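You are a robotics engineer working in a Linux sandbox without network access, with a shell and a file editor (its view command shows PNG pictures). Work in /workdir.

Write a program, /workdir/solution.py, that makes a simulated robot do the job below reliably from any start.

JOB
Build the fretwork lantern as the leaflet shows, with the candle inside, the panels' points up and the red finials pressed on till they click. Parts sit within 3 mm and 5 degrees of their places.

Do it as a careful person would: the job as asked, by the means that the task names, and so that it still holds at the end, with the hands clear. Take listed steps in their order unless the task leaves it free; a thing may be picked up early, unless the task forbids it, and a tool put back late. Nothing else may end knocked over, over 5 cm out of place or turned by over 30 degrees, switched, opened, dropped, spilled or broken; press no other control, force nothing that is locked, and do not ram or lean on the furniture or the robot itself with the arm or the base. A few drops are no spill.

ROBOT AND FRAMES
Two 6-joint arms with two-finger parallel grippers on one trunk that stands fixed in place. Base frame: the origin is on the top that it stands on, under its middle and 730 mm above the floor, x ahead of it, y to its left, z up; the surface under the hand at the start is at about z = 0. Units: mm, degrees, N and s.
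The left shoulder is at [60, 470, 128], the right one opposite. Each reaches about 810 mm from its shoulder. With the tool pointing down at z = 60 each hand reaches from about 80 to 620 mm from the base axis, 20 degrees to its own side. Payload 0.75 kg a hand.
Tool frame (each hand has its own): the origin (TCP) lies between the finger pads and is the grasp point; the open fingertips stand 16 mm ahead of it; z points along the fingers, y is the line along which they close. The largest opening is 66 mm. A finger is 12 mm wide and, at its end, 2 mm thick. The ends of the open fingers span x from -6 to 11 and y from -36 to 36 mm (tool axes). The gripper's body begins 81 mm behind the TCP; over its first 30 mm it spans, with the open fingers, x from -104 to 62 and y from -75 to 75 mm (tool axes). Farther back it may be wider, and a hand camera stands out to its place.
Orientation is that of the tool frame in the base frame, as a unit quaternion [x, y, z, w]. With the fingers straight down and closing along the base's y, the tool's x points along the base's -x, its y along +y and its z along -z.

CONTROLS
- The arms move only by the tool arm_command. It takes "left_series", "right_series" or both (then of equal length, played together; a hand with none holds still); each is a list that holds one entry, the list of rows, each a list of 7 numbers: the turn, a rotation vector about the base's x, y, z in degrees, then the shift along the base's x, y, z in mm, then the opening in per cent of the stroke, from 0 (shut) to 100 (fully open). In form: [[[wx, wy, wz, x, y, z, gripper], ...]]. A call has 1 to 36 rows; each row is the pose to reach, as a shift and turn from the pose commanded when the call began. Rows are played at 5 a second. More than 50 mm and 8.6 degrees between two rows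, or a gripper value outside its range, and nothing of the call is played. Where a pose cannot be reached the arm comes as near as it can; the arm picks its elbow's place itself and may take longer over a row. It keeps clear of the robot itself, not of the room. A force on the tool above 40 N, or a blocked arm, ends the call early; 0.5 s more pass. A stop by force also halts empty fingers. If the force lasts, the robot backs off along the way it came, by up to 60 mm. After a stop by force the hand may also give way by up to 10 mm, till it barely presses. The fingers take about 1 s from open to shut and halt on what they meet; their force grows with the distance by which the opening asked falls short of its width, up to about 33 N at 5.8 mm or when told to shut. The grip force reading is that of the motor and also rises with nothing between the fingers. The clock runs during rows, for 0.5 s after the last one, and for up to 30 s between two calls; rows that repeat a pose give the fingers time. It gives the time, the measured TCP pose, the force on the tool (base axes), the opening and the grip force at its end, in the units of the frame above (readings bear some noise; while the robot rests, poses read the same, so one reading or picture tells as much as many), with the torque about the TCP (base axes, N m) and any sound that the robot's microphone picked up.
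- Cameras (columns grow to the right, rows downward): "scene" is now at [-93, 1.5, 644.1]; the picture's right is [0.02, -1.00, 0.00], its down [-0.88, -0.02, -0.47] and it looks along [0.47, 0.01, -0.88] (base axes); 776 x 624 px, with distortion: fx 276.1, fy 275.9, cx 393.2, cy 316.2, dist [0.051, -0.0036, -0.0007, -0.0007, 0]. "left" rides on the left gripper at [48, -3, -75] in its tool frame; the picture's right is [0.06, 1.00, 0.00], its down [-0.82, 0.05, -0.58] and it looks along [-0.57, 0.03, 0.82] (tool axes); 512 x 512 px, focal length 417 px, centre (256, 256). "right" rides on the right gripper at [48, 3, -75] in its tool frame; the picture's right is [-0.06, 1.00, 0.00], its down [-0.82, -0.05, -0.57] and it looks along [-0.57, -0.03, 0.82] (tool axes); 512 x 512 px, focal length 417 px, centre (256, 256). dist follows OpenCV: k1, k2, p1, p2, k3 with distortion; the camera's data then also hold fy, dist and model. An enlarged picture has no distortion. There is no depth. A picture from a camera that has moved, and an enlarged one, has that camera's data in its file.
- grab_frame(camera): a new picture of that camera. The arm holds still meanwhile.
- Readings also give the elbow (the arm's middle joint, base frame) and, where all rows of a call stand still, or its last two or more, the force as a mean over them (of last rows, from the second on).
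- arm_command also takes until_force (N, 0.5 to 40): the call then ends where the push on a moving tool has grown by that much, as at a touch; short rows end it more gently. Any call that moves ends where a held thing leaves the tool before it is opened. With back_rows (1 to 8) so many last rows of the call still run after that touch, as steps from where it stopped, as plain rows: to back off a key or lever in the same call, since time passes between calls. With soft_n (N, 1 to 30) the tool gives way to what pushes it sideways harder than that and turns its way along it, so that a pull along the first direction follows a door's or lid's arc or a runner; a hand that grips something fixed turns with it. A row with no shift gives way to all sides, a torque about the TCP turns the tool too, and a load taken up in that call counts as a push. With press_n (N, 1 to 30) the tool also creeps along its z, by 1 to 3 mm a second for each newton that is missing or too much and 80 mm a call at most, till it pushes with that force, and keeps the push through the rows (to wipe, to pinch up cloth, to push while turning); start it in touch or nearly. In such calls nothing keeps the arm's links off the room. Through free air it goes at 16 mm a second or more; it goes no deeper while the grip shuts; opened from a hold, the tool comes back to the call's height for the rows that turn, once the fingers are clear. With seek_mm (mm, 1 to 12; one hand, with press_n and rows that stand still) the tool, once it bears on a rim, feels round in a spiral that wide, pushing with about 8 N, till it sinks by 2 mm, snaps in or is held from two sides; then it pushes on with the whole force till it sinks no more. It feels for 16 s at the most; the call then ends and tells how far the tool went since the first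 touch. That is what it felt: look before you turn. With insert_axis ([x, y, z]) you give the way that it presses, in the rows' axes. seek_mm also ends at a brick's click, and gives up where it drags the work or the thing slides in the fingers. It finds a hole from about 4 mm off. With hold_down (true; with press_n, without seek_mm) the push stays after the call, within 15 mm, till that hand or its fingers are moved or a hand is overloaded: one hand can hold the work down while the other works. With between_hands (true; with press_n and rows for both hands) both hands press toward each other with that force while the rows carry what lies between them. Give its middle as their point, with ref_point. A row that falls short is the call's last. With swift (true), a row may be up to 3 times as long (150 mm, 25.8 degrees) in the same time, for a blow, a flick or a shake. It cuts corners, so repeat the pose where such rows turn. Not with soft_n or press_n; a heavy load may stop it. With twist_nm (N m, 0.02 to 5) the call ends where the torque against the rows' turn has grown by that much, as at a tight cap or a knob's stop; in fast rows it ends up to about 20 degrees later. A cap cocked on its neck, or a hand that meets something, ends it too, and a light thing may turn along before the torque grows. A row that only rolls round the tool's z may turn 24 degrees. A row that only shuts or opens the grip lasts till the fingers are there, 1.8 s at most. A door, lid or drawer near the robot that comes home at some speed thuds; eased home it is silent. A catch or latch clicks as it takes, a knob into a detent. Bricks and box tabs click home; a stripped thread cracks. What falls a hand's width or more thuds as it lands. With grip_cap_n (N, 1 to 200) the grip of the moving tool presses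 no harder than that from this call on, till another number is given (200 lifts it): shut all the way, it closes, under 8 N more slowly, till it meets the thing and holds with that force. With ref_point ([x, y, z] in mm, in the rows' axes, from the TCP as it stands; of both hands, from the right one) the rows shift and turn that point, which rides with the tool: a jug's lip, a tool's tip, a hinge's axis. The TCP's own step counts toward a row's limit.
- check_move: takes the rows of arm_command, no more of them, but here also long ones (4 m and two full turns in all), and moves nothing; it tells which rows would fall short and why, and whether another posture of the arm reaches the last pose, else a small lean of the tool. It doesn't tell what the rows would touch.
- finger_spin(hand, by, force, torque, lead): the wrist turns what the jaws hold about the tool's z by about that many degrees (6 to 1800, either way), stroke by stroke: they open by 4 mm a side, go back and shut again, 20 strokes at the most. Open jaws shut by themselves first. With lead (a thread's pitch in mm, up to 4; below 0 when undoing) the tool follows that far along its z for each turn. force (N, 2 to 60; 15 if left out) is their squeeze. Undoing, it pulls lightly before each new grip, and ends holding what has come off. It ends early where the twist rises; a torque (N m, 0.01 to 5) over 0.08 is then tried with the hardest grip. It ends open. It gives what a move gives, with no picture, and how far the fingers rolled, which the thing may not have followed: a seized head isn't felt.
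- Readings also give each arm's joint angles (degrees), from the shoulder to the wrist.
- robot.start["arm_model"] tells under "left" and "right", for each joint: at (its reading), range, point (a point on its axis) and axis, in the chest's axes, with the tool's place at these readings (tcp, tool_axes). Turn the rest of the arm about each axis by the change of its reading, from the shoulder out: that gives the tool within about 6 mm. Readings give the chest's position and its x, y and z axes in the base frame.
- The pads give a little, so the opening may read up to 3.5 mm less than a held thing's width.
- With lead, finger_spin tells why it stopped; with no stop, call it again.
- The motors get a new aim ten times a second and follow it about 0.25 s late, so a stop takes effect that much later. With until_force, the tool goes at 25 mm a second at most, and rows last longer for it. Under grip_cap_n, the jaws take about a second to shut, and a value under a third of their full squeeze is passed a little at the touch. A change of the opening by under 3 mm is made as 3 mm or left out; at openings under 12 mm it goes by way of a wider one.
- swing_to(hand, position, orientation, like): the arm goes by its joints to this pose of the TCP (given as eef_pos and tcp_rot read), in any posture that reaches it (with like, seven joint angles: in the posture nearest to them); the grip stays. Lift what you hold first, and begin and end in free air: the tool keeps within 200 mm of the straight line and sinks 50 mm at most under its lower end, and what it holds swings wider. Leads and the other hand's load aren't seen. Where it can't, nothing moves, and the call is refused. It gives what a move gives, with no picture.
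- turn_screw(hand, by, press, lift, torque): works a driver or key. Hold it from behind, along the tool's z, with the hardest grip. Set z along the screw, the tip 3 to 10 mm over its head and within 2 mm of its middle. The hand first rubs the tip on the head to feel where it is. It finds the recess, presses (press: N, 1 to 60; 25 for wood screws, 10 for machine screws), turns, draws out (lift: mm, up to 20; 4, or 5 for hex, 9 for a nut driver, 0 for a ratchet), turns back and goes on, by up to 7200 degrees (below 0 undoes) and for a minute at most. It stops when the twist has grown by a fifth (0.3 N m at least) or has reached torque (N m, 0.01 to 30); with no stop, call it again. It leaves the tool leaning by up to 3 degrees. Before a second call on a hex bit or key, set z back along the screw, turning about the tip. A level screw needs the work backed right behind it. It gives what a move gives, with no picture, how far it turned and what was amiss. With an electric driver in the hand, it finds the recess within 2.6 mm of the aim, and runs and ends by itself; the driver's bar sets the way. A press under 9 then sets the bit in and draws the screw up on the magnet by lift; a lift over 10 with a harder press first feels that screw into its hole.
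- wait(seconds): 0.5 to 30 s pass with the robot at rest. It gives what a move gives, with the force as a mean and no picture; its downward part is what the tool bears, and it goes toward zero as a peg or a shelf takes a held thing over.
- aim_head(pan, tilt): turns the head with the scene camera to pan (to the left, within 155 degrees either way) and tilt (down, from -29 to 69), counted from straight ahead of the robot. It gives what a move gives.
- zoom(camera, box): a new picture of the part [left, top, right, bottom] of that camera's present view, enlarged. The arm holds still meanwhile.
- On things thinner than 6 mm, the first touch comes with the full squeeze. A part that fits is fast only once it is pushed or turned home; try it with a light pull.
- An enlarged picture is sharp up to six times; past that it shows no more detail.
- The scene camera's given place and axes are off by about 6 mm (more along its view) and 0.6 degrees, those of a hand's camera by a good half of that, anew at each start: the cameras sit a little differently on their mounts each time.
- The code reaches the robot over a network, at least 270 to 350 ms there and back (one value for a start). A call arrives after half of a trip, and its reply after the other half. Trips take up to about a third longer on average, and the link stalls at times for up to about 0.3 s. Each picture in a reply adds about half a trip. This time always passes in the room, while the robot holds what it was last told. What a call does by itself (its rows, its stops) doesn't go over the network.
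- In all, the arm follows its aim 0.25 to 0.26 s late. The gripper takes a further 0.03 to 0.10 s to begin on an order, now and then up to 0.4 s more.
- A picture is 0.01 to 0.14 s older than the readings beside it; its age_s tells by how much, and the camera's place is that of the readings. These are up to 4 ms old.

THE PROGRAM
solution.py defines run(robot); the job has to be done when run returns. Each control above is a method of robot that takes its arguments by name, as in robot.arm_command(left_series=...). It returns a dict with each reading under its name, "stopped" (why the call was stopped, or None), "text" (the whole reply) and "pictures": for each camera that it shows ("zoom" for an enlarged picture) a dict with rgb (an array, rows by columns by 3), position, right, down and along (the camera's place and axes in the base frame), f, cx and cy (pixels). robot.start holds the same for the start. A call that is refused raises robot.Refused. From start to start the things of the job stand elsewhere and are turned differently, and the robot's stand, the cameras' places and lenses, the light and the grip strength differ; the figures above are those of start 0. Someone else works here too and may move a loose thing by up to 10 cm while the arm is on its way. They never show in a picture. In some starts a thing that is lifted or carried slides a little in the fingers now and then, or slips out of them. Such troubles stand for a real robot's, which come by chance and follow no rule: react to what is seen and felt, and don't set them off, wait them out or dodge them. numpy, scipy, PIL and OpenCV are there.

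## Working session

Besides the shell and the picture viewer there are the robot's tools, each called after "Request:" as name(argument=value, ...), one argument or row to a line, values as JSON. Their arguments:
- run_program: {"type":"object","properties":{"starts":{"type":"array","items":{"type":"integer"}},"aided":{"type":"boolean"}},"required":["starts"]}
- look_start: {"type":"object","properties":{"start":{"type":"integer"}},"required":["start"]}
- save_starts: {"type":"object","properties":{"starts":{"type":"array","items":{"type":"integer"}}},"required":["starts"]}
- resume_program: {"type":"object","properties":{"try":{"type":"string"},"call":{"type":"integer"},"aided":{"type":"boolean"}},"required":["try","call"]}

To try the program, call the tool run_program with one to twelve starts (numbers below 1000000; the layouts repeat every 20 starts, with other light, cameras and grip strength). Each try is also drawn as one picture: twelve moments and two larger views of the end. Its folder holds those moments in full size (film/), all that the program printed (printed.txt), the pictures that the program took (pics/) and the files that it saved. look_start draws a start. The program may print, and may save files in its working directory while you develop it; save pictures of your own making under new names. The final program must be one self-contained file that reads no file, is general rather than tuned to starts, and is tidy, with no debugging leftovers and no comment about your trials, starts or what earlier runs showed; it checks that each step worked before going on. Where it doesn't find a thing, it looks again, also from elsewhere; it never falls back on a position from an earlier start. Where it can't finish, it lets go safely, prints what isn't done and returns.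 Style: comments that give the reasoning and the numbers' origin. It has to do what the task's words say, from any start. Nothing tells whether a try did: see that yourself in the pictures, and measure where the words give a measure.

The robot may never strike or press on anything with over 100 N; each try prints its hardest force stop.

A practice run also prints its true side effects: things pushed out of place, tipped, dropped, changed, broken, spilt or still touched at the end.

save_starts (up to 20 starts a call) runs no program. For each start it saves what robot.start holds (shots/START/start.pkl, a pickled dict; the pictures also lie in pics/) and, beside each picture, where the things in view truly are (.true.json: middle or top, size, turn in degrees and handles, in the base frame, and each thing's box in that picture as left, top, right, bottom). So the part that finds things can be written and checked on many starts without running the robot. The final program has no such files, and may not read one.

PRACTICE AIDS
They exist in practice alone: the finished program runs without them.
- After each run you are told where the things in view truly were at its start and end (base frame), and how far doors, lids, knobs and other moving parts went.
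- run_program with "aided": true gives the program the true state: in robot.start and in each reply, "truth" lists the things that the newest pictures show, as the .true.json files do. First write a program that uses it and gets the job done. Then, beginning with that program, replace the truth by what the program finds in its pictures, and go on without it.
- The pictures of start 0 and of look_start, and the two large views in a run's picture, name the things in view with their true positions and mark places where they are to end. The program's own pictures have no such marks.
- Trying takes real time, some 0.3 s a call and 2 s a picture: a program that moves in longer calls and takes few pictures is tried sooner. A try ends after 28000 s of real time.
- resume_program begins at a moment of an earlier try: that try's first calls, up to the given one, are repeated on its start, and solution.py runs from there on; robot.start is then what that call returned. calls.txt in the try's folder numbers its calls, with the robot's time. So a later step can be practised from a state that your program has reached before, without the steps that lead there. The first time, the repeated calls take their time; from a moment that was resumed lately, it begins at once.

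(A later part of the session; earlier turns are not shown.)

View /tmp/m.png

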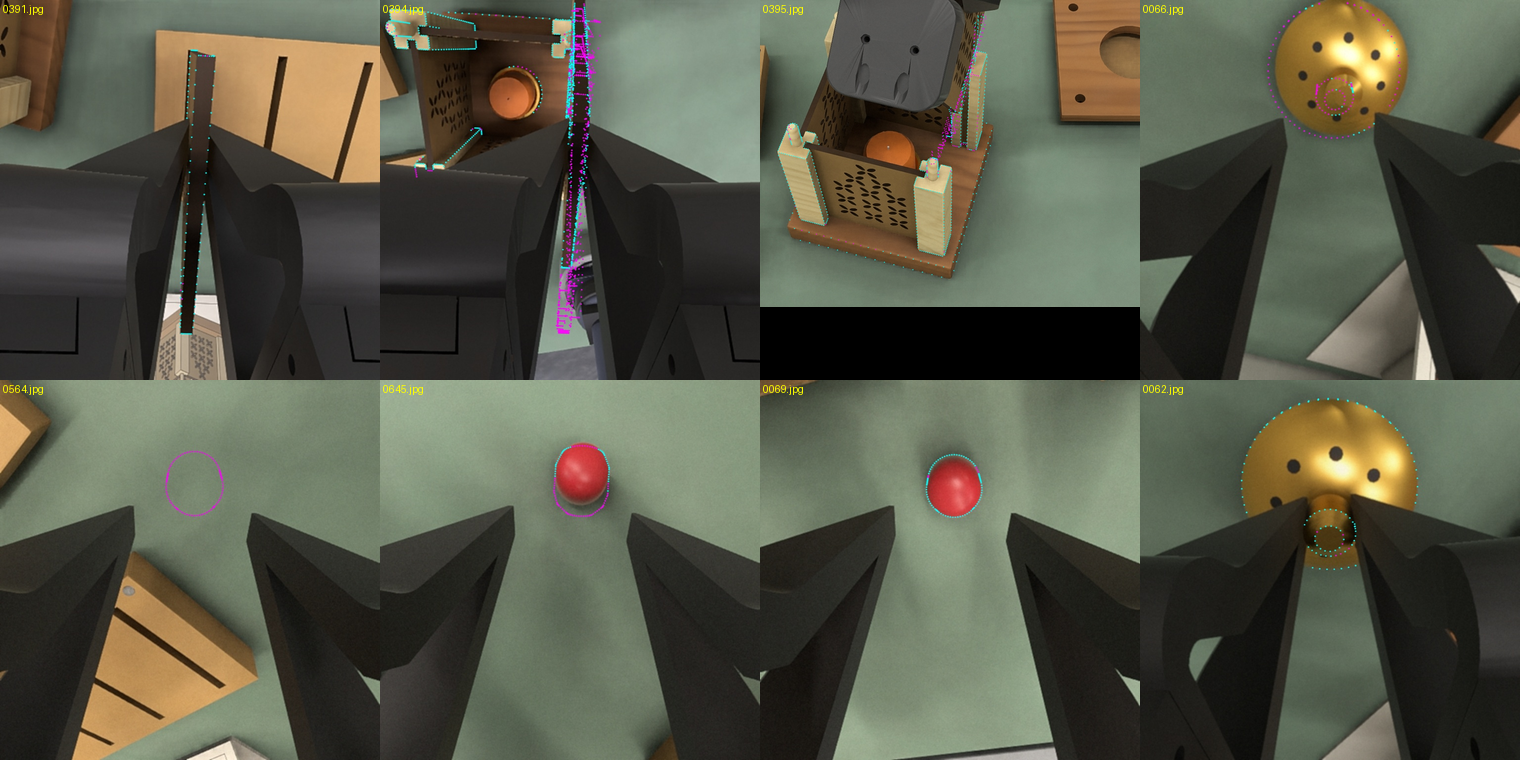

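```bash
cd /workdir && wc -l src/*.py && ls dev runs | head -80
```

```text
   116 src/a_geom.py
   148 src/b_shape.py
   185 src/c_parts.py
   177 src/d_fit.py
   255 src/e_arm.py
    87 src/f_calib.py
   152 src/g_survey.py
   194 src/h_plan.py
   293 src/i_cell.py
   408 src/j_job.py
  2015 total
dev:
__pycache__
build.py
cal0.pkl
common.py
crop.py
ed.py
hands.pkl
held.pkl
kin.py
layouts.py
lg
lib0.py
load.py
mock.py
mockall
mont.py
own.pkl
plot.py
resume.txt
stats.py
t_det.py
t_fine.py
t_foot.py
t_head.py
t_measure.py
t_one.py
t_ov.py
t_plan.py
t_post.py
t_rest.py
t_run.py
t_self.py
t_tiles.py

runs:
027_start1
027_start3
027_start4
028_start10
028_start11
028_start12
028_start13
028_start2
028_start5
028_start6
028_start7
028_start8
028_start9
029_start6
030_start11
030_start13
030_start14
030_start16
030_start17
030_start18
030_start2
030_start6
030_start7
030_start8
031_start14
032_start10
032_start13
032_start20
032_start21
032_start25
032_start31
032_start34
032_start36
032_start37
032_start39
032_start6
032_start8
```

```bash
cd /workdir && cat src/h_plan.py
```

```text
# ----------------------------------------------------------------------------
# Planning: which arm takes a part and how, and by what way it gets there.
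# ----------------------------------------------------------------------------
class Thing:
    """A part of the kit. Once built in, it moves with the foot: seat is its pose in the foot's frame,
    and place is what that should be. home is where it was last taken from.
    It is done once it has been seen in its place, or has clicked there.
    tried are the arms and grasps with which it has been gone for where it is."""

    def __init__(self, kind, pose, rest):
        self.kind, self.pose, self.rest = kind, pose, rest
        self.seat = self.place = self.home = None
        self.done, self.tried = False, []

    def solids(self):
        return self.kind.shape.placed(self.pose)


BACK_OFF = 45.0         # the hand looks at a part from this far back, and leaves it that way
SWEEP = np.array([8.0, 9.0, 7.5, 3.5, 4.5, 2.0])        # mm that the hand sweeps for a degree of each joint, at most
FINGER_POINTS = np.vstack([piece.surface(step) for piece, step in zip(FINGER, (4.0, 8.0))])
BODY_POINTS = np.vstack([piece.surface(11.0) for piece in HAND_BODY])
# The head's mast, which leans back, and the arms' own bases with their plates.
STAND = [(Solid(np.vstack([ring(46, 0), ring(34, 60), ring(25, 450, (-110, 0))])), frame())] + [
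    (Solid(np.vstack([ring(r, z) for r, z in profile])), frame([60, y, 0]))
    for y in (470, -470) for profile in (((118, 0), (118, 14)), ((80, 0), (80, 80), (60, 170)))]


class Room:
    """Tells how much room an arm has, with its fingers at some opening and maybe a part in them."""

    def __init__(self, arm, solids, opening, load=None, hold=None):
        self.arm = arm
        self.planes = [np.c_[s.planes[:, :3] @ T[:3, :3].T, s.planes[:, 3] - s.planes[:, :3] @ T[:3, :3].T @ T[:3, 3]]
                       for s, T in solids]
        corners = [apply(T, s.corners) for s, T in solids]
        self.low, self.high = np.array([c.min(axis=0) for c in corners]), np.array([c.max(axis=0) for c in corners])
        finger = FINGER_POINTS + (0, opening / 2, 0)
        self.points = np.vstack([finger, finger * (1, -1, 1), BODY_POINTS])
        # The fingertips are known best; farther up the hand, up to 6 mm are kept in reserve.
        self.reserve = np.clip((10 - self.points[:, 2]) / 15, 0, 6)
        if load is not None:
            self.points = np.vstack([self.points, apply(hold, load.cloud)])
            self.reserve = np.r_[self.reserve, np.zeros(len(load.cloud))]
        self.reserve = np.r_[self.reserve, np.full(8, 45.0)]        # the forearm's half thickness

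    def at(self, q, enough):
        """The least gap at these readings; any gap over enough counts as enough."""
        elbow, wrist, tool = self.arm.links(q + self.arm.errors[:6])
        points = np.vstack([apply(tool, self.points), np.linspace(wrist, 0.6 * elbow + 0.4 * wrist, 8)])
        points += self.arm.errors[12:]
        gap = min(enough, (points[:, 2] - self.reserve).min())
        low, high = points - (self.reserve + enough)[:, None], points + (self.reserve + enough)[:, None]
        for k in np.flatnonzero(((self.low < high.max(axis=0)) & (self.high > low.min(axis=0))).all(axis=1)):
            near = ((low < self.high[k]) & (high > self.low[k])).all(axis=1)
            if near.any():
                planes = self.planes[k]
                gap = min(gap, ((points[near] @ planes[:, :3].T + planes[:, 3]).max(axis=1) - self.reserve[near]).min())
        return gap

    def along(self, T, way, margin):
        """The least gap, up to 8 mm, as the tool moves from T by way; below zero where that takes a joint
        within margin of its limit."""
        path = self.arm.readings(np.array([shifted(T, way * t) for t in np.linspace(1, 0, 2 + int(norm(way) / 12))]))
        return min(self.at(q, 8.0) for q in path) if self.arm.allows(path, margin).all() else -99.0

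    def way_out(self, q, margin):
        """Joint angles from q to where the arm has margin to spare: straight up, or else back along the fingers."""
        T, least = self.arm.tool_at(q), min(self.at(q, margin), 3.0) - 1.0
        for way in (UP, -T[:3, 2], unit(UP + unit(self.arm.shoulder - T[:3, 3]))):
            path = [q]
            while path[-1] is not None and least <= (gap := self.at(path[-1], margin)) < margin:
                path.append(self.arm.joints_for(shifted(T, 10.0 * len(path) * way), margin=-1.0))
            if path[-1] is not None and gap >= margin:
                return path
        return None

    def is_clear(self, a, b, margin):
        steps = int(np.abs(b - a) @ SWEEP / max(margin, 12)) + 2
        order = sorted(np.linspace(0, 1, steps + 1)[1:-1], key=lambda t: abs(t - 0.5) * 7 % 1)
        return all(self.at(a + (b - a) * t, margin) >= 0.9 * margin for t in order)

    def vias(self, a, b, margin):
        """Postures to pass on the way from a to b: the shortest way through a web of random ones."""
        if self.is_clear(a, b, margin):
            return [a, b]
        rng = np.random.default_rng(0)
        drawn = a + (b - a) * rng.uniform(-0.1, 1.1, (90, 1)).clip(0, 1) + rng.normal(size=(90, 6)) * (9, 10, 12, 0, 10, 0)
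        drawn = np.clip(drawn - np.outer(rng.uniform(0, 1, 90), (0, 18, 0, 0, 0, 0)), Arm.LOW + 1, Arm.HIGH - 1)
        nodes = np.array([a, b] + [q for q in drawn if self.at(q, margin + 5) >= margin + 5])
        cost = lengths((nodes[:, None] - nodes[None]) * SWEEP) + 60.0
        checked = set()
        for _ in range(150):
            distance, before = dijkstra(cost, indices=1, return_predecessors=True)
            if not np.isfinite(distance[0]):
                break
            way = [0]
            while way[-1] != 1:
                way.append(before[way[-1]])
            for i, j in zip(way, way[1:]):
                if (i, j) not in checked and not self.is_clear(nodes[i], nodes[j], margin):
                    cost[i, j] = cost[j, i] = np.inf
                    break
                checked.add((i, j))
            else:
                return list(nodes[way])
        return None

    def route(self, q):
        """Rows of joint angles from where the arm is to q: up, across and down, with as much room as can be had."""
        for margin in (24.0, 14.0, 7.0):
            up, down = self.way_out(self.arm.q, margin), self.way_out(q, margin)
            vias = self.vias(up[-1], down[-1], margin) if up and down else None
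            if vias:
                across = [row for a, b in zip(vias, vias[1:]) for row in self.arm.between(a, b, pace=1.4 * margin + 2)]
                return up[1:] + across + down[-2::-1]
        raise Trouble(f"the {self.arm.name} arm has no free way there")


def strain(arm, poses, rise, margin=2.0):
    """A price on tool poses near the joints' limits, where the arm is stretched or clumsy, at the pose itself
    and rise above it. Poses with the palm within 190 mm of the arm's own base are often refused."""
    prices = []
    for T in (poses, shifted(poses, rise * UP)):
        q = arm.readings(T)
        waist, _, elbow, roll, bend, spin = np.moveaxis(q, -1, 0)
        palm = lengths(T[..., :3, 3] - 80 * T[..., :3, 2] - (arm.shoulder - 28 * UP))
        over = np.stack([waist - 68, 48 - elbow, abs(roll) - 80, 30 - bend, bend - 112, abs(spin) - 140, 195 - palm], axis=-1)
        price = np.maximum(over, 0) ** 2 @ (1 / np.array([72, 168, 600, 144, 120, 300, 144]))
        prices.append(np.where(arm.allows(q, margin), price + (roll / 150) ** 2 + (spin / 250) ** 2, np.inf))
    return np.maximum(*prices)


def grasps(holds):
    """The tool's poses in a part's frame, each with its price.
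    A leaning fingertip is raised so that its corner goes no lower."""
    for point, bearing, lean, price in holds:
        R, a = pointing(bearing, lean), np.radians(lean)
        yield frame(np.add(point, (4.0 * abs(np.cos(a)) + 5.5 * abs(np.sin(a))) * UP) - R @ PAD, R), price


def turned(kind, poses):
    """For each pose, all those in which the part looks the same."""
    return np.array(poses)[:, None] @ np.array([frame(R=rot_z(a)) for a in kind.turns])


def handling(arms, kind, poses, rise):
    """The price of having a part at each of these poses, for every arm and grasp, whatever stands round it.
    The prices at both ends of a move add up to the move's."""
    poses = turned(kind, poses)
    return np.array([strain(arm, poses @ grasp, rise).min(axis=1) + price / 2
                     for arm in arms for grasp, price in grasps(kind.holds)]).T


def best_station(room, kind, poses, grasp, rise, limit=np.inf, held=False):
    """Of a part's poses, the one at which this grasp comes cheapest, and its price. The hand must be free there,
    and to move along its fingers and straight up by rise; coming near to what is under its tips costs nothing.
    A plan keeps some margin, which may be used up once the part is held: a fingertip may then touch down first."""
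    poses = turned(kind, poses).reshape(-1, 4, 4)
    least, margin = (-3.0, 0.0) if held else (0.3, 2.0)
    prices, best = strain(room.arm, poses @ grasp, rise, margin), (limit, None)
    for k in np.argsort(prices):
        if prices[k] >= best[0]:
            break
        gap = room.at(room.arm.readings(poses[k] @ grasp), 8.0)
        if gap > least:
            T = shifted(poses[k] @ grasp, 5 * UP)
            gap = min(room.along(T, -BACK_OFF * T[:3, 2], margin / 2), room.along(T, (rise - 5) * UP, margin / 2))
        if gap > least and prices[k] + (8.0 - gap) / 3 < best[0]:
            best = (prices[k] + (8.0 - gap) / 3, poses[k])
    return best


class Plan:
    """Which arm takes a thing, the tool's pose in the thing's frame, and the thing's pose before and after."""

    def __init__(self, thing, arm, grasp, source, goal, cost):
        self.thing, self.arm, self.grasp, self.source, self.goal, self.cost = thing, arm, grasp, source, goal, cost


def make_plan(arms, solids, thing, lift, goals, rise):
    """The cheapest way to take a thing, lift it, and lower it from rise to one of goals; None if there is none."""
    kind, best = thing.kind, Plan(thing, None, None, None, None, 99.0)
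    rooms = [Room(arm, solids, kind.opening) for arm in arms]
    for (grasp, price), room in itertools.product(grasps(kind.holds), rooms):
        price += 2.0 * sum(arm is room.arm and np.allclose(grasp, other) for arm, other in thing.tried)
        there, goal = best_station(room, kind, goals, grasp, rise, best.cost - price)
        if goal is not None:
            here, source = best_station(room, kind, [thing.pose], grasp, lift, best.cost - price - there)
            if source is not None:
                best = Plan(thing, room.arm, grasp, source, goal, price + here + there)
    return best if best.arm else None
```

```bash
cd /workdir && cat src/i_cell.py
```

```text
# ----------------------------------------------------------------------------
# The work table: what stands on it, and the moves that every step is made of.
# ----------------------------------------------------------------------------
class Table:
    def __init__(self, robot):
        self.robot = robot
        self.rng = np.random.default_rng(0)
        self.arms = [Arm(robot, "left"), Arm(robot, "right")]
        self.calibration = Calibration(self.arms)
        self.things, self.leaflet, self.racks = [], [], []
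        self.foot = None
        robot.aim_head(pan=0, tilt=62)          # from here on the head stays still, so that it can be calibrated
        self.head = View(robot.grab_frame(camera="scene")["pictures"]["scene"])

    # -- what is where --
    def solids(self, but=()):
        """All that stands on the table."""
        but = [*but, *(arm.load for arm in self.arms)]
        return STAND + self.leaflet + self.racks + [s for thing in self.things if thing not in but for s in thing.solids()]

    def loose(self, kind=None):
        return [thing for thing in self.things if kind in (None, thing.kind) and thing.seat is None]

    def built(self, kind=None):
        return [thing for thing in self.things if kind in (None, thing.kind) and thing.seat is not None]

    def lacking(self, kind):
        return kind.count - sum(thing.kind is kind for thing in self.things)

    def lantern(self, parts):
        """The foot and these parts as one shape."""
        shape = FOOT.shape
        for part in parts:
            shape = shape.joined(part.kind.shape, part.seat)
        return shape

    def put(self, thing, pose):
        thing.pose = pose
        if thing is self.foot:
            for part in self.built():
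                part.pose = pose @ part.seat

    def fit(self, views, thing, guesses, sigma, tries=700):
        """The best fit of a thing from any of these guesses, with everything else hiding it."""
        others = self.solids(but=[thing])
        others += [s for arm in self.arms if arm.load not in (None, thing) for s in arm.load.solids()]
        fits = [fit_pose(views, thing.kind.shape, guess, sigma, others, tries) for guess in guesses]
        return max(fits, key=lambda fit: fit.merit)

    # -- the head's view --
    def head_shot(self, point):
        """The sharpest picture that the head can give of what is round a point."""
        half = self.head.size / 12
        middle = np.clip(self.head.project(point), half, self.head.size - half)
        view = View(self.robot.zoom(camera="scene", box=np.r_[middle - half, middle + half].tolist())["pictures"]["zoom"])
        view.pose, view.screens = self.head.pose, [s for arm in self.arms for s in arm.solids()]
        return view

    def search(self, view, everywhere):
        """Looks in a picture for the parts that are lacking: as the kit is laid out, or in any rest."""
        held = [arm.load for arm in self.arms]
        search = Search(view, self.leaflet + [s for thing in self.things if thing not in held for s in thing.solids()])
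        for kind in (POST, PANEL, FOOT, ROOF, COWL, CUP, CANDLE, FINIAL):       # the tall ones hide the others
            rests = kind.rests if everywhere else kind.rests[:1]
            racked = [thing.pose for thing in self.loose(kind) if thing.rest.rack and thing not in held]
            for pose, rest in search.find(kind, self.lacking(kind), rests, racked):
                self.things.append(Thing(kind, pose, rest))
                self.racks += [(rest.rack, upright(pose))] if rest.rack else []
                log('   found', kind.name, kind.rests.index(rest), brief(pose))  # dev
        self.foot = next(iter(self.loose(FOOT)), None)

    def overview(self):
        self.use(None)
        view = overview(self.robot)
        view.pose, view.screens = self.head.pose, [s for arm in self.arms for s in arm.solids()]
        return view

    def survey(self):
        """Finds the leaflet and the kit as it is laid out, with its racks."""
        view = self.overview()
        self.things, self.racks = [self.foot] if self.foot else [], []
        self.leaflet = find_leaflet(view)
        self.search(view, everywhere=False)

    def locate(self):
        """Makes sure that everything is where it was, and looks for what isn't."""
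        view = self.overview()
        self.follow_lantern(view)
        for thing in self.loose():
            if thing is not self.foot and thing not in [arm.load for arm in self.arms]:
                fit = self.fit([view], thing, [thing.pose], np.multiply(thing.rest.sigma, (0.7, 0.7, 0.3, 1, 1, 0.4)))
                if fit.support < 0.7 and fit.count > 15:
                    log('   gone', thing.kind.name, brief(thing.pose), fit.support, fit.count)  # dev
                    self.things.remove(thing)
                elif apart(fit.pose, thing.pose) > 3:
                    thing.pose = fit.pose
        self.search(view, everywhere=True)

    def follow_lantern(self, view):
        """Finds the lantern again, though it may have been moved by 10 cm and turned."""
        if self.foot is None or self.foot in [arm.load for arm in self.arms]:
            return
        parts, here = self.built(), self.foot.pose
        shape, others = self.lantern(parts), self.solids(but=[self.foot] + parts)
        fit = fit_pose([view], shape, here, [3, 3, 0.3, 0.1, 0.1, 2], others)
        if fit.support < 0.65:
            search = Search(view, [])
            likeness = [(kind, search.likeness(kind)) for kind in {FOOT} | {part.kind for part in parts}]
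            core = {kind: np.vstack([apply(part.seat, kind.core) for part in parts if part.kind is kind] or [kind.core])
                    for kind, _ in likeness}
            guesses = [nudged(here, [x, y, 0, 0, 0, a]) for x in range(-120, 121, 8) for y in range(-120, 121, 8)
                       for a in range(-40, 45, 10)]
            guesses.sort(key=lambda T: -sum(sample(image, view.project(apply(T, core[kind]))).sum() for kind, image in likeness))
            fit = max((fit_pose([view], shape, T, [5, 5, 0.3, 0.1, 0.1, 5], [], tries=700) for T in guesses[:12]),
                      key=lambda fit: fit.merit)
        if fit.support < 0.55:
            raise Trouble("the lantern's foot is not to be seen")
        if apart(fit.pose, here) > 2 or abs(difference(fit.pose, here)[5]) > 1:
            log('   lantern moved', difference(fit.pose, here))  # dev
            self.put(self.foot, upright(shifted(fit.pose, -fit.pose[2, 3] * UP)))

    def hunt(self, kind):
        """Looks for a lacking part with the hands' cameras, first where the head can't see."""
        points = table_grid(25.0).reshape(-1, 3) + 10 * UP
        points = points[(points[:, 0] < 520) & (np.abs(points[:, 1]) < 420)]
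        solids, wanted = self.solids(), self.lacking(kind)
        worth = 1.0 + 12 * hidden(self.head.eye, points, solids + [s for arm in self.arms for s in arm.solids()], 8.0)
        for arm in [self.arms[0]] * 4 + [self.arms[1]] * 4:
            if self.lacking(kind) < wanted:
                return
            self.use(arm)
            room, view, best = self.room(arm), View(self.robot.start["pictures"][arm.name]), None
            for q in arm.viewpoints(points, 330, 450, self.rng)[:80]:
                view.pose = arm.camera_at(q)
                seen = view.shows(points, 25) & (view.project(points)[:, 1] < 300) & (lengths(points - view.eye) < 550)
                seen[seen] = ~hidden(view.eye, points[seen], solids, 5.0)
                if (best is None or worth @ seen > worth @ best[1]) and room.at(q, 45.0) >= 45.0:
                    best = (q, seen)
            if best:
                self.go(arm, best[0], Arm.STROKE)
                worth[best[1]] *= 0.1
                self.search(arm.look(), everywhere=True)

    # -- moves --
    def room(self, arm):
        others = [s for other in self.arms if other is not arm for s in other.solids()]
        return Room(arm, self.solids() + others, max(arm.opening, arm.asked), arm.load and arm.load.kind, arm.hold)

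    def go(self, arm, q, opening=None):
        if q is None:
            raise Trouble(f"the {arm.name} arm can't reach that far")
        arm.fix_aim()
        arm.asked = arm.asked if opening is None else opening
        arm.follow(self.room(arm).route(q))

    def use(self, arm):
        """Parks every other arm beside its own base, where it is out of the way and of the head's view."""
        for other in self.arms:
            q = other.joints_for(frame([250, -430 * other.side, 260], pointing(0)))
            if other is not arm and np.abs(q - other.q).max() > 8:
                self.go(other, q)

    # -- calibration --
    def calibrate(self, arm):
        """Looks at the foot from one posture after another, each the most telling, till none tells much."""
        cal, misses = self.calibration, 0
        for _ in range(10):
            room, solids = self.room(arm), self.solids(but=[self.foot])
            marks = apply(cal.foot, [(*c, FOOT_TOP) for c in CORNERS + square(62)])
            choice = [q for q in arm.viewpoints([apply(cal.foot, FOOT_TOP * UP)], 230, 360, self.rng)[:70]
                      if hidden(arm.camera_at(q)[:3, 3], marks, solids, 3.0).sum() < 2 and room.at(q, 45.0) >= 45.0][:35]
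            q = max(choice, key=lambda q: cal.worth(arm, q) - np.abs(q - arm.q).max() / 150, default=None)
            if q is None or cal.worth(arm, q) < 1.0:
                return
            self.use(arm)
            self.go(arm, q)
            misses = 0 if cal.observe(arm, arm.look(), solids) else misses + 1
            if misses > 1:
                raise Trouble("the foot isn't where it was")
            self.put(self.foot, cal.foot)

    def calibrate_all(self):
        """First the arms; then the head's camera, good to 6 mm and 0.6 degrees, is made to agree with them."""
        vague = not self.calibration.sights
        self.calibration.new_place(upright(shifted(self.foot.pose, -self.foot.pose[2, 3] * UP)), 8 if vague else 3, 1.5)
        for arm in sorted(self.arms, key=lambda arm: apart(arm.tool, self.foot.pose)):
            self.calibrate(arm)
        self.use(None)
        view = self.head_shot(self.foot.pose[:3, 3])
        spread = spread_about(frame(view.eye), self.foot.pose, [5, 5, 7, 0.5, 0.5, 0.5]) * (1.0 if vague else 0.16)
        fit = fit_pose([view], FOOT.shape, self.foot.pose, spread, self.solids(but=[self.foot]), tries=5000)
        if fit.support < 0.65:
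            raise Trouble("the foot isn't where it was")
        self.head.correct(self.foot.pose @ inv(fit.pose))
        log('calibrated', brief(self.foot.pose), difference(fit.pose, self.foot.pose), [sum(s[0] is arm for s in self.calibration.sights) for arm in self.arms], *[arm.errors for arm in self.arms])  # dev

    @property
    def ready(self):
        """The arms that have seen enough of the foot to be trusted."""
        return [arm for arm in self.arms if sum(sight[0] is arm for sight in self.calibration.sights) >= 3]

    # -- taking and leaving --
    def see_load(self, arm, views, sigma):
        """Finds how the hand holds its part. The first picture is the hand's own.
        A part may slide down by 10 mm and swing between the pads, but it can hardly move across them."""
        thing, tool = arm.load, views[0].tool
        guess, pad = tool @ arm.hold, tool @ frame(PAD)
        fit = self.fit(views, thing, [guess], spread_about(pad, guess, [sigma] * 6))
        for scale, enough in ((1.0, 0.92), (2.5, 0.7)):
            if fit.support < enough:
                spread = spread_about(pad, guess, scale * np.array([2.5, 0.6, 2.5, 1.2, 2.5, 0.8]))
                other = self.fit(views, thing, [shifted(guess, -down * UP) for down in (0, 5, 10)], spread, 2500)
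                fit = other if other.merit > fit.merit + 0.15 * fit.count else fit
        if fit.support < 0.65 and len(views) > 1:       # the cameras disagree: go by the nearer one
            return self.see_load(arm, views[:1], sigma)
        if fit.support < 0.6:
            raise Trouble(f"the {thing.kind.name} isn't in the fingers as it should be")
        if norm(difference(fit.pose @ inv(guess) @ pad, pad)[:3]) > 2.5: log('   SLID', round(fit.support, 2), difference(fit.pose @ inv(guess) @ pad, pad))  # dev
        thing.pose, arm.hold = fit.pose, inv(tool) @ fit.pose

    def vantage(self, arm, T):
        """The nearest posture back along the fingers from T at which the hand has 12 mm to spare."""
        room = self.room(arm)
        for back, up in itertools.product(np.arange(BACK_OFF, 140, 10), (0, 15)):
            q = arm.joints_for(shifted(T, up * UP - back * T[:3, 2]))
            if q is not None and room.at(q, 12.0) >= 12.0:
                return q
        return arm.joints_for(shifted(T, -BACK_OFF * T[:3, 2]))

    def take(self, plan, lift):
        """Looks at the thing from close by, grips it and lifts it.
        Returns False, with the thing's pose put right, if that isn't what the plan counted on."""
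        arm, thing, kind = plan.arm, plan.thing, plan.thing.kind
        before, turn = thing.pose, inv(thing.pose) @ plan.source
        self.use(arm)
        thing.tried.append((arm, plan.grasp))
        self.go(arm, self.vantage(arm, plan.source @ plan.grasp), kind.opening)
        # Only from close by is it sure which way a post's grooves face.
        guesses = [before @ frame(R=rot_z(a)) for a in (QUARTERS if kind is POST else [0])]
        sigma = [*thing.rest.sigma[:5], min(thing.rest.sigma[5], 3)]
        fit = self.fit([arm.look()], thing, guesses, sigma, 2500)
        if fit.support < 0.7:
            self.things.remove(thing)
            raise Trouble(f"the {kind.name} isn't where it was")
        thing.pose = fit.pose
        log('   seen', round(fit.support, 2), difference(fit.pose, before))  # dev
        if apart(fit.pose, before) > 5 or norm(difference(fit.pose, before)[3:]) > 8:
            thing.tried.pop()
            return False
        T = thing.pose @ turn @ plan.grasp
        arm.slide(shifted(T, -25 * T[:3, 2]), pace=8)
        arm.slide(T, pace=6)
        if norm(difference(arm.tool, T)[:3]) > 6:
            raise Trouble(f"the fingers can't get round the {kind.name}")
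        arm.settle(T, PAD, within=1.0, tries=2)
        hold = inv(arm.tool) @ thing.pose @ turn
        hold[1, 3] = inv(plan.grasp)[1, 3]          # the fingers centre what they close on
        arm.grip(0.0)
        if not max(kind.width - 4.5, 1.2) < arm.opening < kind.width + 1.5:        # the pads give by up to 3.5 mm
            raise Trouble(f"the fingers didn't close on the {kind.name}")
        arm.load, arm.hold, thing.home = thing, hold, thing.pose @ turn
        arm.slide(shifted(arm.tool, lift * UP), pace=4, free=False)
        self.see_load(arm, [arm.look()], 1.5)
        log('   hold', difference(arm.hold, inv(plan.grasp)), arm.opening)  # dev
        return True

    def leave(self, arm):
        """Opens the fingers and draws them back. The thing is taken to stay where the hand had it."""
        thing = arm.load
        thing.pose, arm.load, arm.hold = arm.carried, None, None
        arm.grip(thing.kind.opening)
        arm.draw_back(BACK_OFF)

    def set_down(self, arm, goal):
        """Stands the held thing on the table, and looks that it stays there."""
        thing = arm.load
        self.go(arm, arm.joints_for(shifted(goal, 12 * UP) @ inv(arm.hold)))
        for push in (2.0, 5.0, 8.0):
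            self.see_load(arm, [arm.look()], 0.5)
            arm.slide(shifted(goal, -push * UP) @ inv(arm.hold), pace=3, free=False)
            if arm.carried[2, 3] < 1.5 + push / 4:
                break
        else:
            raise Trouble(f"something lies where the {thing.kind.name} was to go")
        self.leave(arm)
        thing.rest, thing.tried = thing.kind.standing, []
        fit = self.fit([arm.look()], thing, [upright(thing.pose)], [2, 2, 1, 0.5, 0.5, min(thing.rest.sigma[5], 2)])
        log('   set down', round(fit.support, 2), difference(fit.pose, goal))  # dev
        if fit.support < 0.7:
            raise Trouble(f"the {thing.kind.name} didn't stay where it was put")
        thing.pose = fit.pose
```

```bash
cd /workdir && cat src/j_job.py
```

```text
# ----------------------------------------------------------------------------
# The job.
# ----------------------------------------------------------------------------
class Job(Table):
    GUIDES = {CANDLE: CUP, PANEL: POST, ROOF: POST, FINIAL: ROOF, COWL: ROOF}       # what each kind goes into
    RELAY = 4.0         # the price of setting a part down and taking it anew
    ELBOW_ROOM = 135.0  # loose parts nearer to the lantern's axis can't be taken once it stands

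    def __init__(self, robot):
        super().__init__(robot)
        self.site, self.placed = None, False

    # -- where to build --
    @staticmethod
    def rise(kind):
        """How far above its seat a part is clear of the lantern."""
        return kind.entry + (PIN if kind is PANEL else 0) + 10

    def lift(self, thing):
        if thing is not self.foot and apart(thing.pose, self.foot.pose) < FOOT.radius and thing.pose[2, 3] > 12:
            return self.rise(thing.kind)
        return 28 if thing.rest.rack else 12

    @staticmethod
    def gaps(points, solids):
        """The room round each of these points."""
        flat = points.reshape(-1, 3)
        return np.min([solid.distance(apply(inv(T), flat)) for solid, T in solids], axis=0).reshape(points.shape[:-1])

    def choose_site(self):
        """The place for the foot at which the arms can best bring every part to its seat."""
        sites = [frame([x, y, 0], rot_z(a)) for x in range(130, 350, 15) for y in range(-150, 200, 15) for a in range(0, 90, 15)]
        sites = np.array([self.foot.pose] + sites)
        small = [thing for thing in self.loose() if thing.kind.round]
        rim = np.array([(x, y, 10, 1) for x in range(-64, 65, 16) for y in range(-64, 65, 16)])
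        room = self.gaps((rim @ sites.transpose(0, 2, 1))[..., :3], self.solids(but=small + [self.foot])).min(axis=1)
        room[0] = 30.0
        sites, price = sites[room > 8], np.maximum(25 - room[room > 8], 0) / 10
        price[1:] += self.RELAY / 2
        for thing in small:
            price += self.RELAY / 2 * np.array([self.in_the_way(thing, site) for site in sites])
        for kind in (POST, PANEL, ROOF, FINIAL, COWL, CUP):
            sources = [handling(self.arms, kind, [thing.pose], self.lift(thing))[0] for thing in self.loose(kind)]
            for seat in kind.seats if sources else []:
                there = handling(self.arms, kind, sites @ seat, self.rise(kind))
                relayed = there.min(axis=1) + (self.RELAY / 2 if kind.standing else np.inf)
                direct = [(there + here - here.min()).min(axis=1) if np.isfinite(here.min()) else relayed for here in sources]
                price += np.minimum(direct, relayed).mean(axis=0) * (1.0 if kind.standing is None else 0.5)
            sites, price = (k[np.argsort(price)[:300]] for k in (sites, price))
        # The head should see every panel's face, not its edge.
        sight = np.degrees(np.arctan2(*(sites[:, :2, 3] - self.head.eye[:2]).T[::-1]))
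        price += np.maximum(25 - np.abs(wrap([yaw_of(site) for site in sites] - sight, 90)), 0) / 10
        self.site = sites[price.argmin()]
        log('site', brief(self.site), round(price.min(), 1), 'foot', brief(self.foot.pose))  # dev

    def in_the_way(self, thing, site):
        if thing.kind in (CUP, CANDLE):         # these are taken while the foot is still bare
            return np.abs(apply(inv(site), thing.pose[:3, 3])[:2]).max() < 64 + thing.kind.radius + 14
        return apart(thing.pose, site) < self.ELBOW_ROOM + thing.kind.radius

    # -- bringing parts --
    def plan(self, thing, goals, rise):
        return make_plan(self.ready, self.solids(but=[thing]), thing, self.lift(thing), goals, rise)

    def plan_relay(self, thing, goals, rise):
        """A plan that stands a thing on a free spot from which it can be brought to one of goals,
        at the cost of both moves."""
        kind = thing.kind
        if kind.standing is None:
            return None
        spots = np.array([frame([x, y, 0], rot_z(a)) for x in range(110, 440, 20) for y in range(-340, 341, 20)
                          for a in ([0] if kind.round else [0, 30, 60])])
        room = self.gaps(spots[:, :3, 3] + 10 * UP, self.solids(but=[thing])) - kind.radius
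        free = (room > 15) & np.array([thing is self.foot or apart(spot, self.site) > self.ELBOW_ROOM + kind.radius + 10
                                       for spot in spots])
        spots, price = spots[free], np.maximum(50 - room[free], 0) / 15
        there = handling(self.ready, kind, spots, 12)
        price += (there + handling(self.ready, kind, [thing.pose], self.lift(thing))).min(axis=1)
        price += (handling(self.arms, kind, spots, 12) + handling(self.arms, kind, goals, rise).min(axis=0)).min(axis=1)
        price += lengths(spots[:, :3, 3] - thing.pose[:3, 3]) / 400
        best = None
        for k in np.argsort(price)[:5]:
            first = np.isfinite(price[k]) and self.plan(thing, [spots[k]], 12)
            second = first and make_plan(self.arms, self.solids(but=[thing]), Thing(kind, spots[k], kind.standing), 12, goals, rise)
            if second:
                first.cost += second.cost + self.RELAY
                best = first if best is None or first.cost < best.cost else best
        return best

    def fetch(self, things, goals, rise):
        """Takes one of the things in a grasp that serves for one of goals, by way of a free spot if need be."""
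        for _ in range(6):
            direct = min(filter(None, (self.plan(thing, goals, rise) for thing in things)), key=lambda p: p.cost, default=None)
            plans = [direct] if direct else []
            if not direct or direct.cost > 2 * self.RELAY:
                plans += filter(None, (self.plan_relay(thing, goals, rise) for thing in things))
            if not plans:
                raise Trouble(f"neither arm can bring the {things[0].kind.name} to its place")
            plan = min(plans, key=lambda p: p.cost)
            log(plan.thing.kind.name, 'direct' if plan is direct else 'RELAY', plan.arm.name, round(plan.cost, 1), 'lean', round(180 - tilt_of(plan.grasp)), brief(plan.source), brief(plan.goal))  # dev
            if self.take(plan, self.lift(plan.thing)):
                if plan is direct:
                    return plan.arm
                self.set_down(plan.arm, plan.goal)
        raise Trouble(f"the {things[0].kind.name} can't be got hold of")

    @property
    def busy(self):
        """The arm that holds something, if any."""
        return next((arm for arm in self.arms if arm.load), None)

    def station(self, arm, goals, rise):
        """Of the held part's poses at goals, the best one for the way that it is held now."""
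        kind = arm.load.kind
        goal = best_station(Room(arm, self.solids(), kind.opening), kind, goals, inv(arm.hold), rise, held=True)[1]
        if goal is None:
            raise Trouble(f"the {kind.name} can't be put in its place as it is held")
        return goal

    def clear_site(self):
        for _ in range(12):
            thing = next((t for t in self.loose() if t.kind.round and self.in_the_way(t, self.site)), None)
            plan = thing and self.plan_relay(thing, [shifted(self.site @ seat, thing.kind.proud * UP) for seat in thing.kind.seats], self.rise(thing.kind))
            if not plan:
                return
            log(thing.kind.name, 'ASIDE', plan.arm.name, round(plan.cost, 1), 'lean', round(180 - tilt_of(plan.grasp)), brief(plan.source), brief(plan.goal))  # dev
            if self.take(plan, self.lift(thing)):
                self.set_down(plan.arm, plan.goal)

    def on_site(self, within):
        """Whether the foot is within so many millimetres, and as many degrees, of its site."""
        turn = wrap(yaw_of(self.foot.pose) - yaw_of(self.site), 90)
        return apart(self.foot.pose, self.site) < within and abs(turn) < within

    def place_foot(self):
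        """Clears the site and brings the foot there; and again if someone moves the foot while it is bare."""
        if self.built() or self.placed and self.on_site(20):
            return
        if self.busy and self.busy.load is not self.foot:
            self.put_back(self.busy)
        if not self.busy:
            self.clear_site()
        if self.busy or not self.on_site(6):
            arm = self.busy or self.fetch([self.foot], [self.site], 12)
            self.set_down(arm, self.station(arm, [self.site], 12))
        self.calibrate_all()
        self.placed = True

    # -- putting parts in --
    def guides(self, kind, place):
        return [g for g in self.built(self.GUIDES.get(kind, FOOT)) if apart(g.place, place) < 70]

    def watch(self, arm, kind, place):
        """Pictures from the hand and from the head, which tell how the lantern stands.
        What is left of each camera's error is taken out by fitting the lantern in its picture."""
        parts = [part for part in self.built() if KIT.index(part.kind) < KIT.index(kind) and not part.kind.round]
        lantern, others = self.lantern(parts), self.solids(but=[self.foot] + parts)
        views = [arm.look(), self.head_shot(apply(self.foot.pose @ place, 0.5 * kind.entry * UP))]
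        if arm.load:
            arm.load.pose = arm.carried
            others += arm.load.solids()
        fit = fit_pose(views[1:], lantern, self.foot.pose, [1.5, 1.5, 0.03, 0.02, 0.02, 1.0], others, tries=500)
        if fit.support > 0.6 and fit.count > 40:
            self.put(self.foot, upright(shifted(fit.pose, -fit.pose[2, 3] * UP)))
        fits = [fit_pose([view], lantern, self.foot.pose, [0.7, 0.7, 0.5, 0.1, 0.1, 0.15], others, tries=400) for view in views]
        found = [(view, fit) for view, fit in zip(views, fits) if fit.support > 0.55 and fit.count > 20]
        if not found:
            raise Trouble("the lantern isn't where it was")
        for view, fit in found:
            view.correct(self.foot.pose @ inv(fit.pose))
        return views

    def mouth(self, views, kind, place):
        """A part's pose as it first touches its place, allowing for how the parts that guide it stand just now."""
        T, guides = shifted(place, kind.entry * UP), self.guides(kind, place)
        if guides:
            points = np.array([[*(g.place if g.kind is POST else T)[:2, 3], T[2, 3]] for g in guides])
            moved = []
            for guide, point in zip(guides, points):
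                fit = self.fit(views, guide, [guide.pose], [0.4, 0.4, 0.1, 0.4, 0.4, 0.1 if guide.kind.round else 0.8])
                seat = inv(self.foot.pose) @ fit.pose if fit.support > 0.7 else guide.seat
                moved.append(apply(seat @ inv(guide.place), point) - point)
            levers = points - T[:3, 3]
            turn = np.cross(levers, moved)[:, 2].sum() / ((levers ** 2).sum() + 1.0)
            T = nudged(T, np.r_[np.mean(moved, axis=0)[:2], 0, 0, 0, np.degrees(turn)])
            log('      guides', np.array(moved)[:, :2].ravel())  # dev
        return self.foot.pose @ T

    def enter(self, arm, place, turn):
        """Gets the held part's tips into their holes. The arm lands within about half a millimetre of its aim, which
        is all the play there is, so it touches down lightly, looks, and tries again with the miss taken out.
        Returns where the arm's readings put the part, less where it is seen."""
        thing, kind = arm.load, arm.load.kind
        middle, bias = kind.tips.mean(axis=0), None
        for attempt in range(16):
            views = self.watch(arm, kind, place)
            self.see_load(arm, views, 0.5)
            mouth = self.mouth(views, kind, place) @ turn
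            offset = apply(arm.carried, middle) - apply(thing.pose, middle)
            miss = apply(thing.pose, kind.tips) - apply(mouth, kind.tips)
            log('   try', attempt, 'miss', miss.mean(axis=0), round(miss[:, 2].max(), 1), 'turn', difference(thing.pose, mouth)[3:], 'F', arm.reply[arm.name + '_wrist_force'], 'reg', offset)  # dev
            if attempt == 0:
                bias = offset
            elif miss[:, 2].max() < -2.0:
                return offset
            else:
                bias = bias - 0.4 * np.clip(miss.mean(axis=0), -1.5, 1.5) * (1, 1, 0)
                arm.slide(shifted(arm.tool, 4 * UP), pace=3, free=False)
            T = shifted(mouth, bias) @ inv(arm.hold)
            if attempt == 0 and kind is PANEL:          # there are only 2 mm between its ends and the pins
                arm.settle(shifted(T, (PIN + 6) * UP), apply(arm.hold, middle), within=1.0, tries=2)
            arm.slide(shifted(T, 5 * UP), pace=4)
            arm.settle(shifted(T, 5 * UP), apply(arm.hold, middle), within=0.7, tries=2)
            arm.slide(shifted(T, -4.5 * UP), pace=1.5, free=False)
        raise Trouble(f"the {kind.name} won't go into its place")

    def lower(self, arm, place, goal):
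        """Lowers the part to the goal in stages, each checked, and leans on it with 5 to 10 N if it sticks.
        The soft arm presses with about 0.7 N for each millimetre by which its aim lies beyond."""
        thing, kind = arm.load, arm.load.kind
        for stage in np.r_[np.arange(arm.carried[2, 3] - goal[2, 3] - 14, 10, -28), 0]:
            near = stage + (4.0 if stage else 2.0 + kind.proud)
            for push in (0.0 if stage else 3.0, 8.0, 14.0):
                arm.slide(shifted(goal, (stage - push) * UP) @ inv(arm.hold), pace=3, free=False)
                log('   lower', round(stage), push, difference(arm.carried, goal), arm.reply[arm.name + '_wrist_force'])  # dev
                if arm.carried[2, 3] - goal[2, 3] < near:
                    break
                self.see_load(arm, self.watch(arm, kind, place), 0.5)       # it may only have slid in the fingers
                log('   looked', round(thing.pose[2, 3] - place[2, 3], 1))  # dev
                if thing.pose[2, 3] - place[2, 3] < near:
                    break
            else:
                raise Trouble(f"the {kind.name} sticks on its way in")

    def bring(self, kind, place):
        """Fetches a part, lowers it into its place and lets go of it."""
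        goals, rise = [shifted(self.foot.pose @ place, kind.proud * UP)], self.rise(kind) - kind.proud
        if not self.busy and not self.loose(kind):
            self.hunt(kind)
        if not self.busy and not self.loose(kind):
            raise Trouble(f"no {kind.name} is to be seen")
        arm = self.busy or self.fetch(self.loose(kind), goals, rise)
        thing, goal = arm.load, self.station(arm, goals, rise)
        turn = inv(goals[0]) @ goal
        self.go(arm, arm.joints_for(shifted(goal, rise * UP) @ inv(arm.hold)))
        arm.snapped = False
        offset = self.enter(arm, place, turn)
        self.lower(arm, place, shifted(self.foot.pose @ place @ turn, offset))
        thing.place = thing.seat = place
        thing.done = kind is FINIAL and arm.snapped
        self.leave(arm)
        return thing

    def sits(self, thing):
        """Looks whether a part sits in its place: in the hand's and the head's picture together,
        or else in either alone, since the two may disagree by a millimetre."""
        kind, place = thing.kind, thing.place
        views = self.watch(min(self.arms, key=lambda arm: apart(arm.tool, self.foot.pose)), kind, place)
        middle, sigma = kind.core.mean(axis=0), [1.0, 1.0, 1.0, 0.7, 0.7, 0.1 if kind.round else 1.0]
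        for some, enough in ((views, 0.8), (views[1:], 0.7), (views[:1], 0.7)):
            fit = self.fit(some, thing, [shifted(self.foot.pose @ place, kind.proud * UP)], sigma)
            seat = inv(self.foot.pose) @ fit.pose
            log('   left at', round(fit.support, 2), fit.count, difference(seat, place), len(some))  # dev
            if (fit.support > enough and fit.count > 25 and tilt_of(seat) < 4
                    and norm(apply(seat, middle) - apply(place, middle)) < 3.0 + kind.proud):
                thing.pose, thing.seat = fit.pose, seat
                return True
        return False

    def press_on(self, finial):
        """Presses a finial on with the end of the shut fingers, since it would slide in their grip.
        It clicks at 10 to 20 N."""
        ways = []
        for arm, lean in itertools.product(self.ready, (0, 10, -10, 20, -20, 30, -30)):
            R, point = pointing(0, lean), TIP + (5.5 * np.sign(lean), 0, 0)         # the end's lowest point
            touch = frame(FINIAL_HEIGHT * UP - R @ point, R)
            room = Room(arm, self.solids(but=[finial]), 0.0)
            price, pose = best_station(room, FINIAL, [upright(finial.pose)], touch, 15)
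            if pose is not None:
                ways.append((price + (lean / 10) ** 2 + apart(arm.tool, pose) / 200, arm, point, pose @ touch))
        if not ways:
            raise Trouble("neither arm can press on the finial")
        _, arm, point, T = min(ways, key=lambda way: way[0])
        self.use(arm)
        self.go(arm, arm.joints_for(shifted(T, 15 * UP)), opening=0.0)
        arm.snapped = False
        arm.slide(shifted(T, 5 * UP), pace=4)
        arm.settle(shifted(T, 5 * UP), point, within=1.0, tries=3)
        arm.slide(T, pace=2, free=False)
        for force in range(9, 37, 3):
            arm.bear(arm.readings(T), point, force)
            log('   press', arm.name, force, apply(arm.tool, point) - apply(T, point), difference(arm.tool, T)[3:], arm.reply[arm.name + '_wrist_force'])  # dev
            if arm.snapped or arm.reply[arm.name + "_wrist_force"][2] > 27:      # the robot stops at 40 N
                break
        finial.done = arm.snapped
        arm.bear(arm.readings(T), point, 0)
        arm.draw_back(20)
        if not finial.done:
            raise Trouble("the finial didn't click")

    def install(self, kind, place):
        """Fills a place; tried again, it goes on from where it got to."""
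        self.place_foot()
        thing = next((part for part in self.built(kind) if np.allclose(part.place, place)), None)
        thing = thing or self.bring(kind, place)
        if not thing.done and not self.sits(thing):
            self.use(None)          # the hand may have been in the head's way
            if not self.sits(thing):
                thing.pose = self.fit([self.head_shot(thing.pose[:3, 3])], thing, [thing.pose], [2, 2, 5, 3, 3, 2], 2500).pose
                thing.seat = thing.place = None
                raise Trouble(f"the {kind.name} doesn't sit in its place")
        if kind is FINIAL and not thing.done:
            self.press_on(thing)
        thing.done = True

    # -- when things go wrong --
    def put_back(self, arm):
        """Lowers the held thing to where it came from, into its rack if it had one, and lets go."""
        thing = arm.load
        above = shifted(thing.home, 24 * UP) @ inv(arm.hold)
        self.go(arm, arm.joints_for(shifted(above, 6 * UP)))
        for _ in range(5):
            arm.settle(above, apply(arm.hold, thing.kind.tips.mean(axis=0)), within=0.7, tries=3)
            arm.slide(shifted(above, -27 * UP), pace=3, free=False)
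            if arm.carried[2, 3] - thing.home[2, 3] < 10:
                break
        self.leave(arm)

    def recover(self):
        """Takes stock: what the fingers still hold, and where everything else is."""
        for arm in self.arms:
            arm.relax()
            if arm.load and arm.opening < min(0.4 * arm.load.kind.width, 3.0):
                self.put(arm.load, upright(shifted(arm.carried, -arm.carried[2, 3] * UP)))
                arm.load = arm.hold = None
            if not arm.load and arm.asked == 0:
                arm.grip(min(arm.opening + 14, Arm.STROKE))
                arm.draw_back(BACK_OFF)
        self.locate()

    def insist(self, step, *arguments):
        """Tries a step till it works, seven times at the most. Returns whether it did.
        A part that has failed twice in one grasp is put back, to be taken anew."""
        for attempt in range(7):
            try:
                if attempt:
                    self.recover()
                if self.busy and attempt % 2 == 0:
                    self.put_back(self.busy)
                step(*arguments)
                checkpoint(self, step.__name__ + str(len(self.built())))  # dev
                return True
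            except Trouble as trouble:
                print(f"Trouble: {trouble}.")
                log('TROUBLE', trouble)  # dev
        return False

    # -- the whole of it --
    def find_foot(self):
        self.survey()
        if not self.foot:
            self.hunt(FOOT)
        if not self.foot:
            raise Trouble("the foot is not to be seen")
        self.calibrate_all()

    def find_kit(self):
        self.survey()
        for kind in KIT:
            if self.lacking(kind):
                self.hunt(kind)
        self.choose_site()

    def unfilled(self, kind):
        filled = [part.place for part in self.built(kind) if part.done]
        return [place for place in kind.seats if not any(np.allclose(place, other) for other in filled)]

    def build(self):
        for step in (self.find_foot, self.find_kit, self.place_foot):
            if step.__name__ in self.__dict__.setdefault('steps', []): continue  # dev
            self.steps.append(step.__name__)  # dev
            if not self.insist(step):
                return
        for kind in KIT[1:]:
            for place in self.unfilled(kind):
                if not self.insist(self.install, kind, place):
                    return

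    def finish(self):
        """Empties the hands and takes them clear."""
        try:
            if self.busy:
                self.put_back(self.busy)
            self.use(None)
        except Trouble as trouble:
            print(f"Trouble: {trouble}.")
        left = [f"{kind.name} ({len(self.unfilled(kind))})" for kind in KIT[1:] if self.unfilled(kind)]
        print("Not yet built in: " + ", ".join(left) if left else "The lantern is built.")


def run(robot):
    job = Job(robot)
    try:
        job.build()
    finally:
        job.finish()
```

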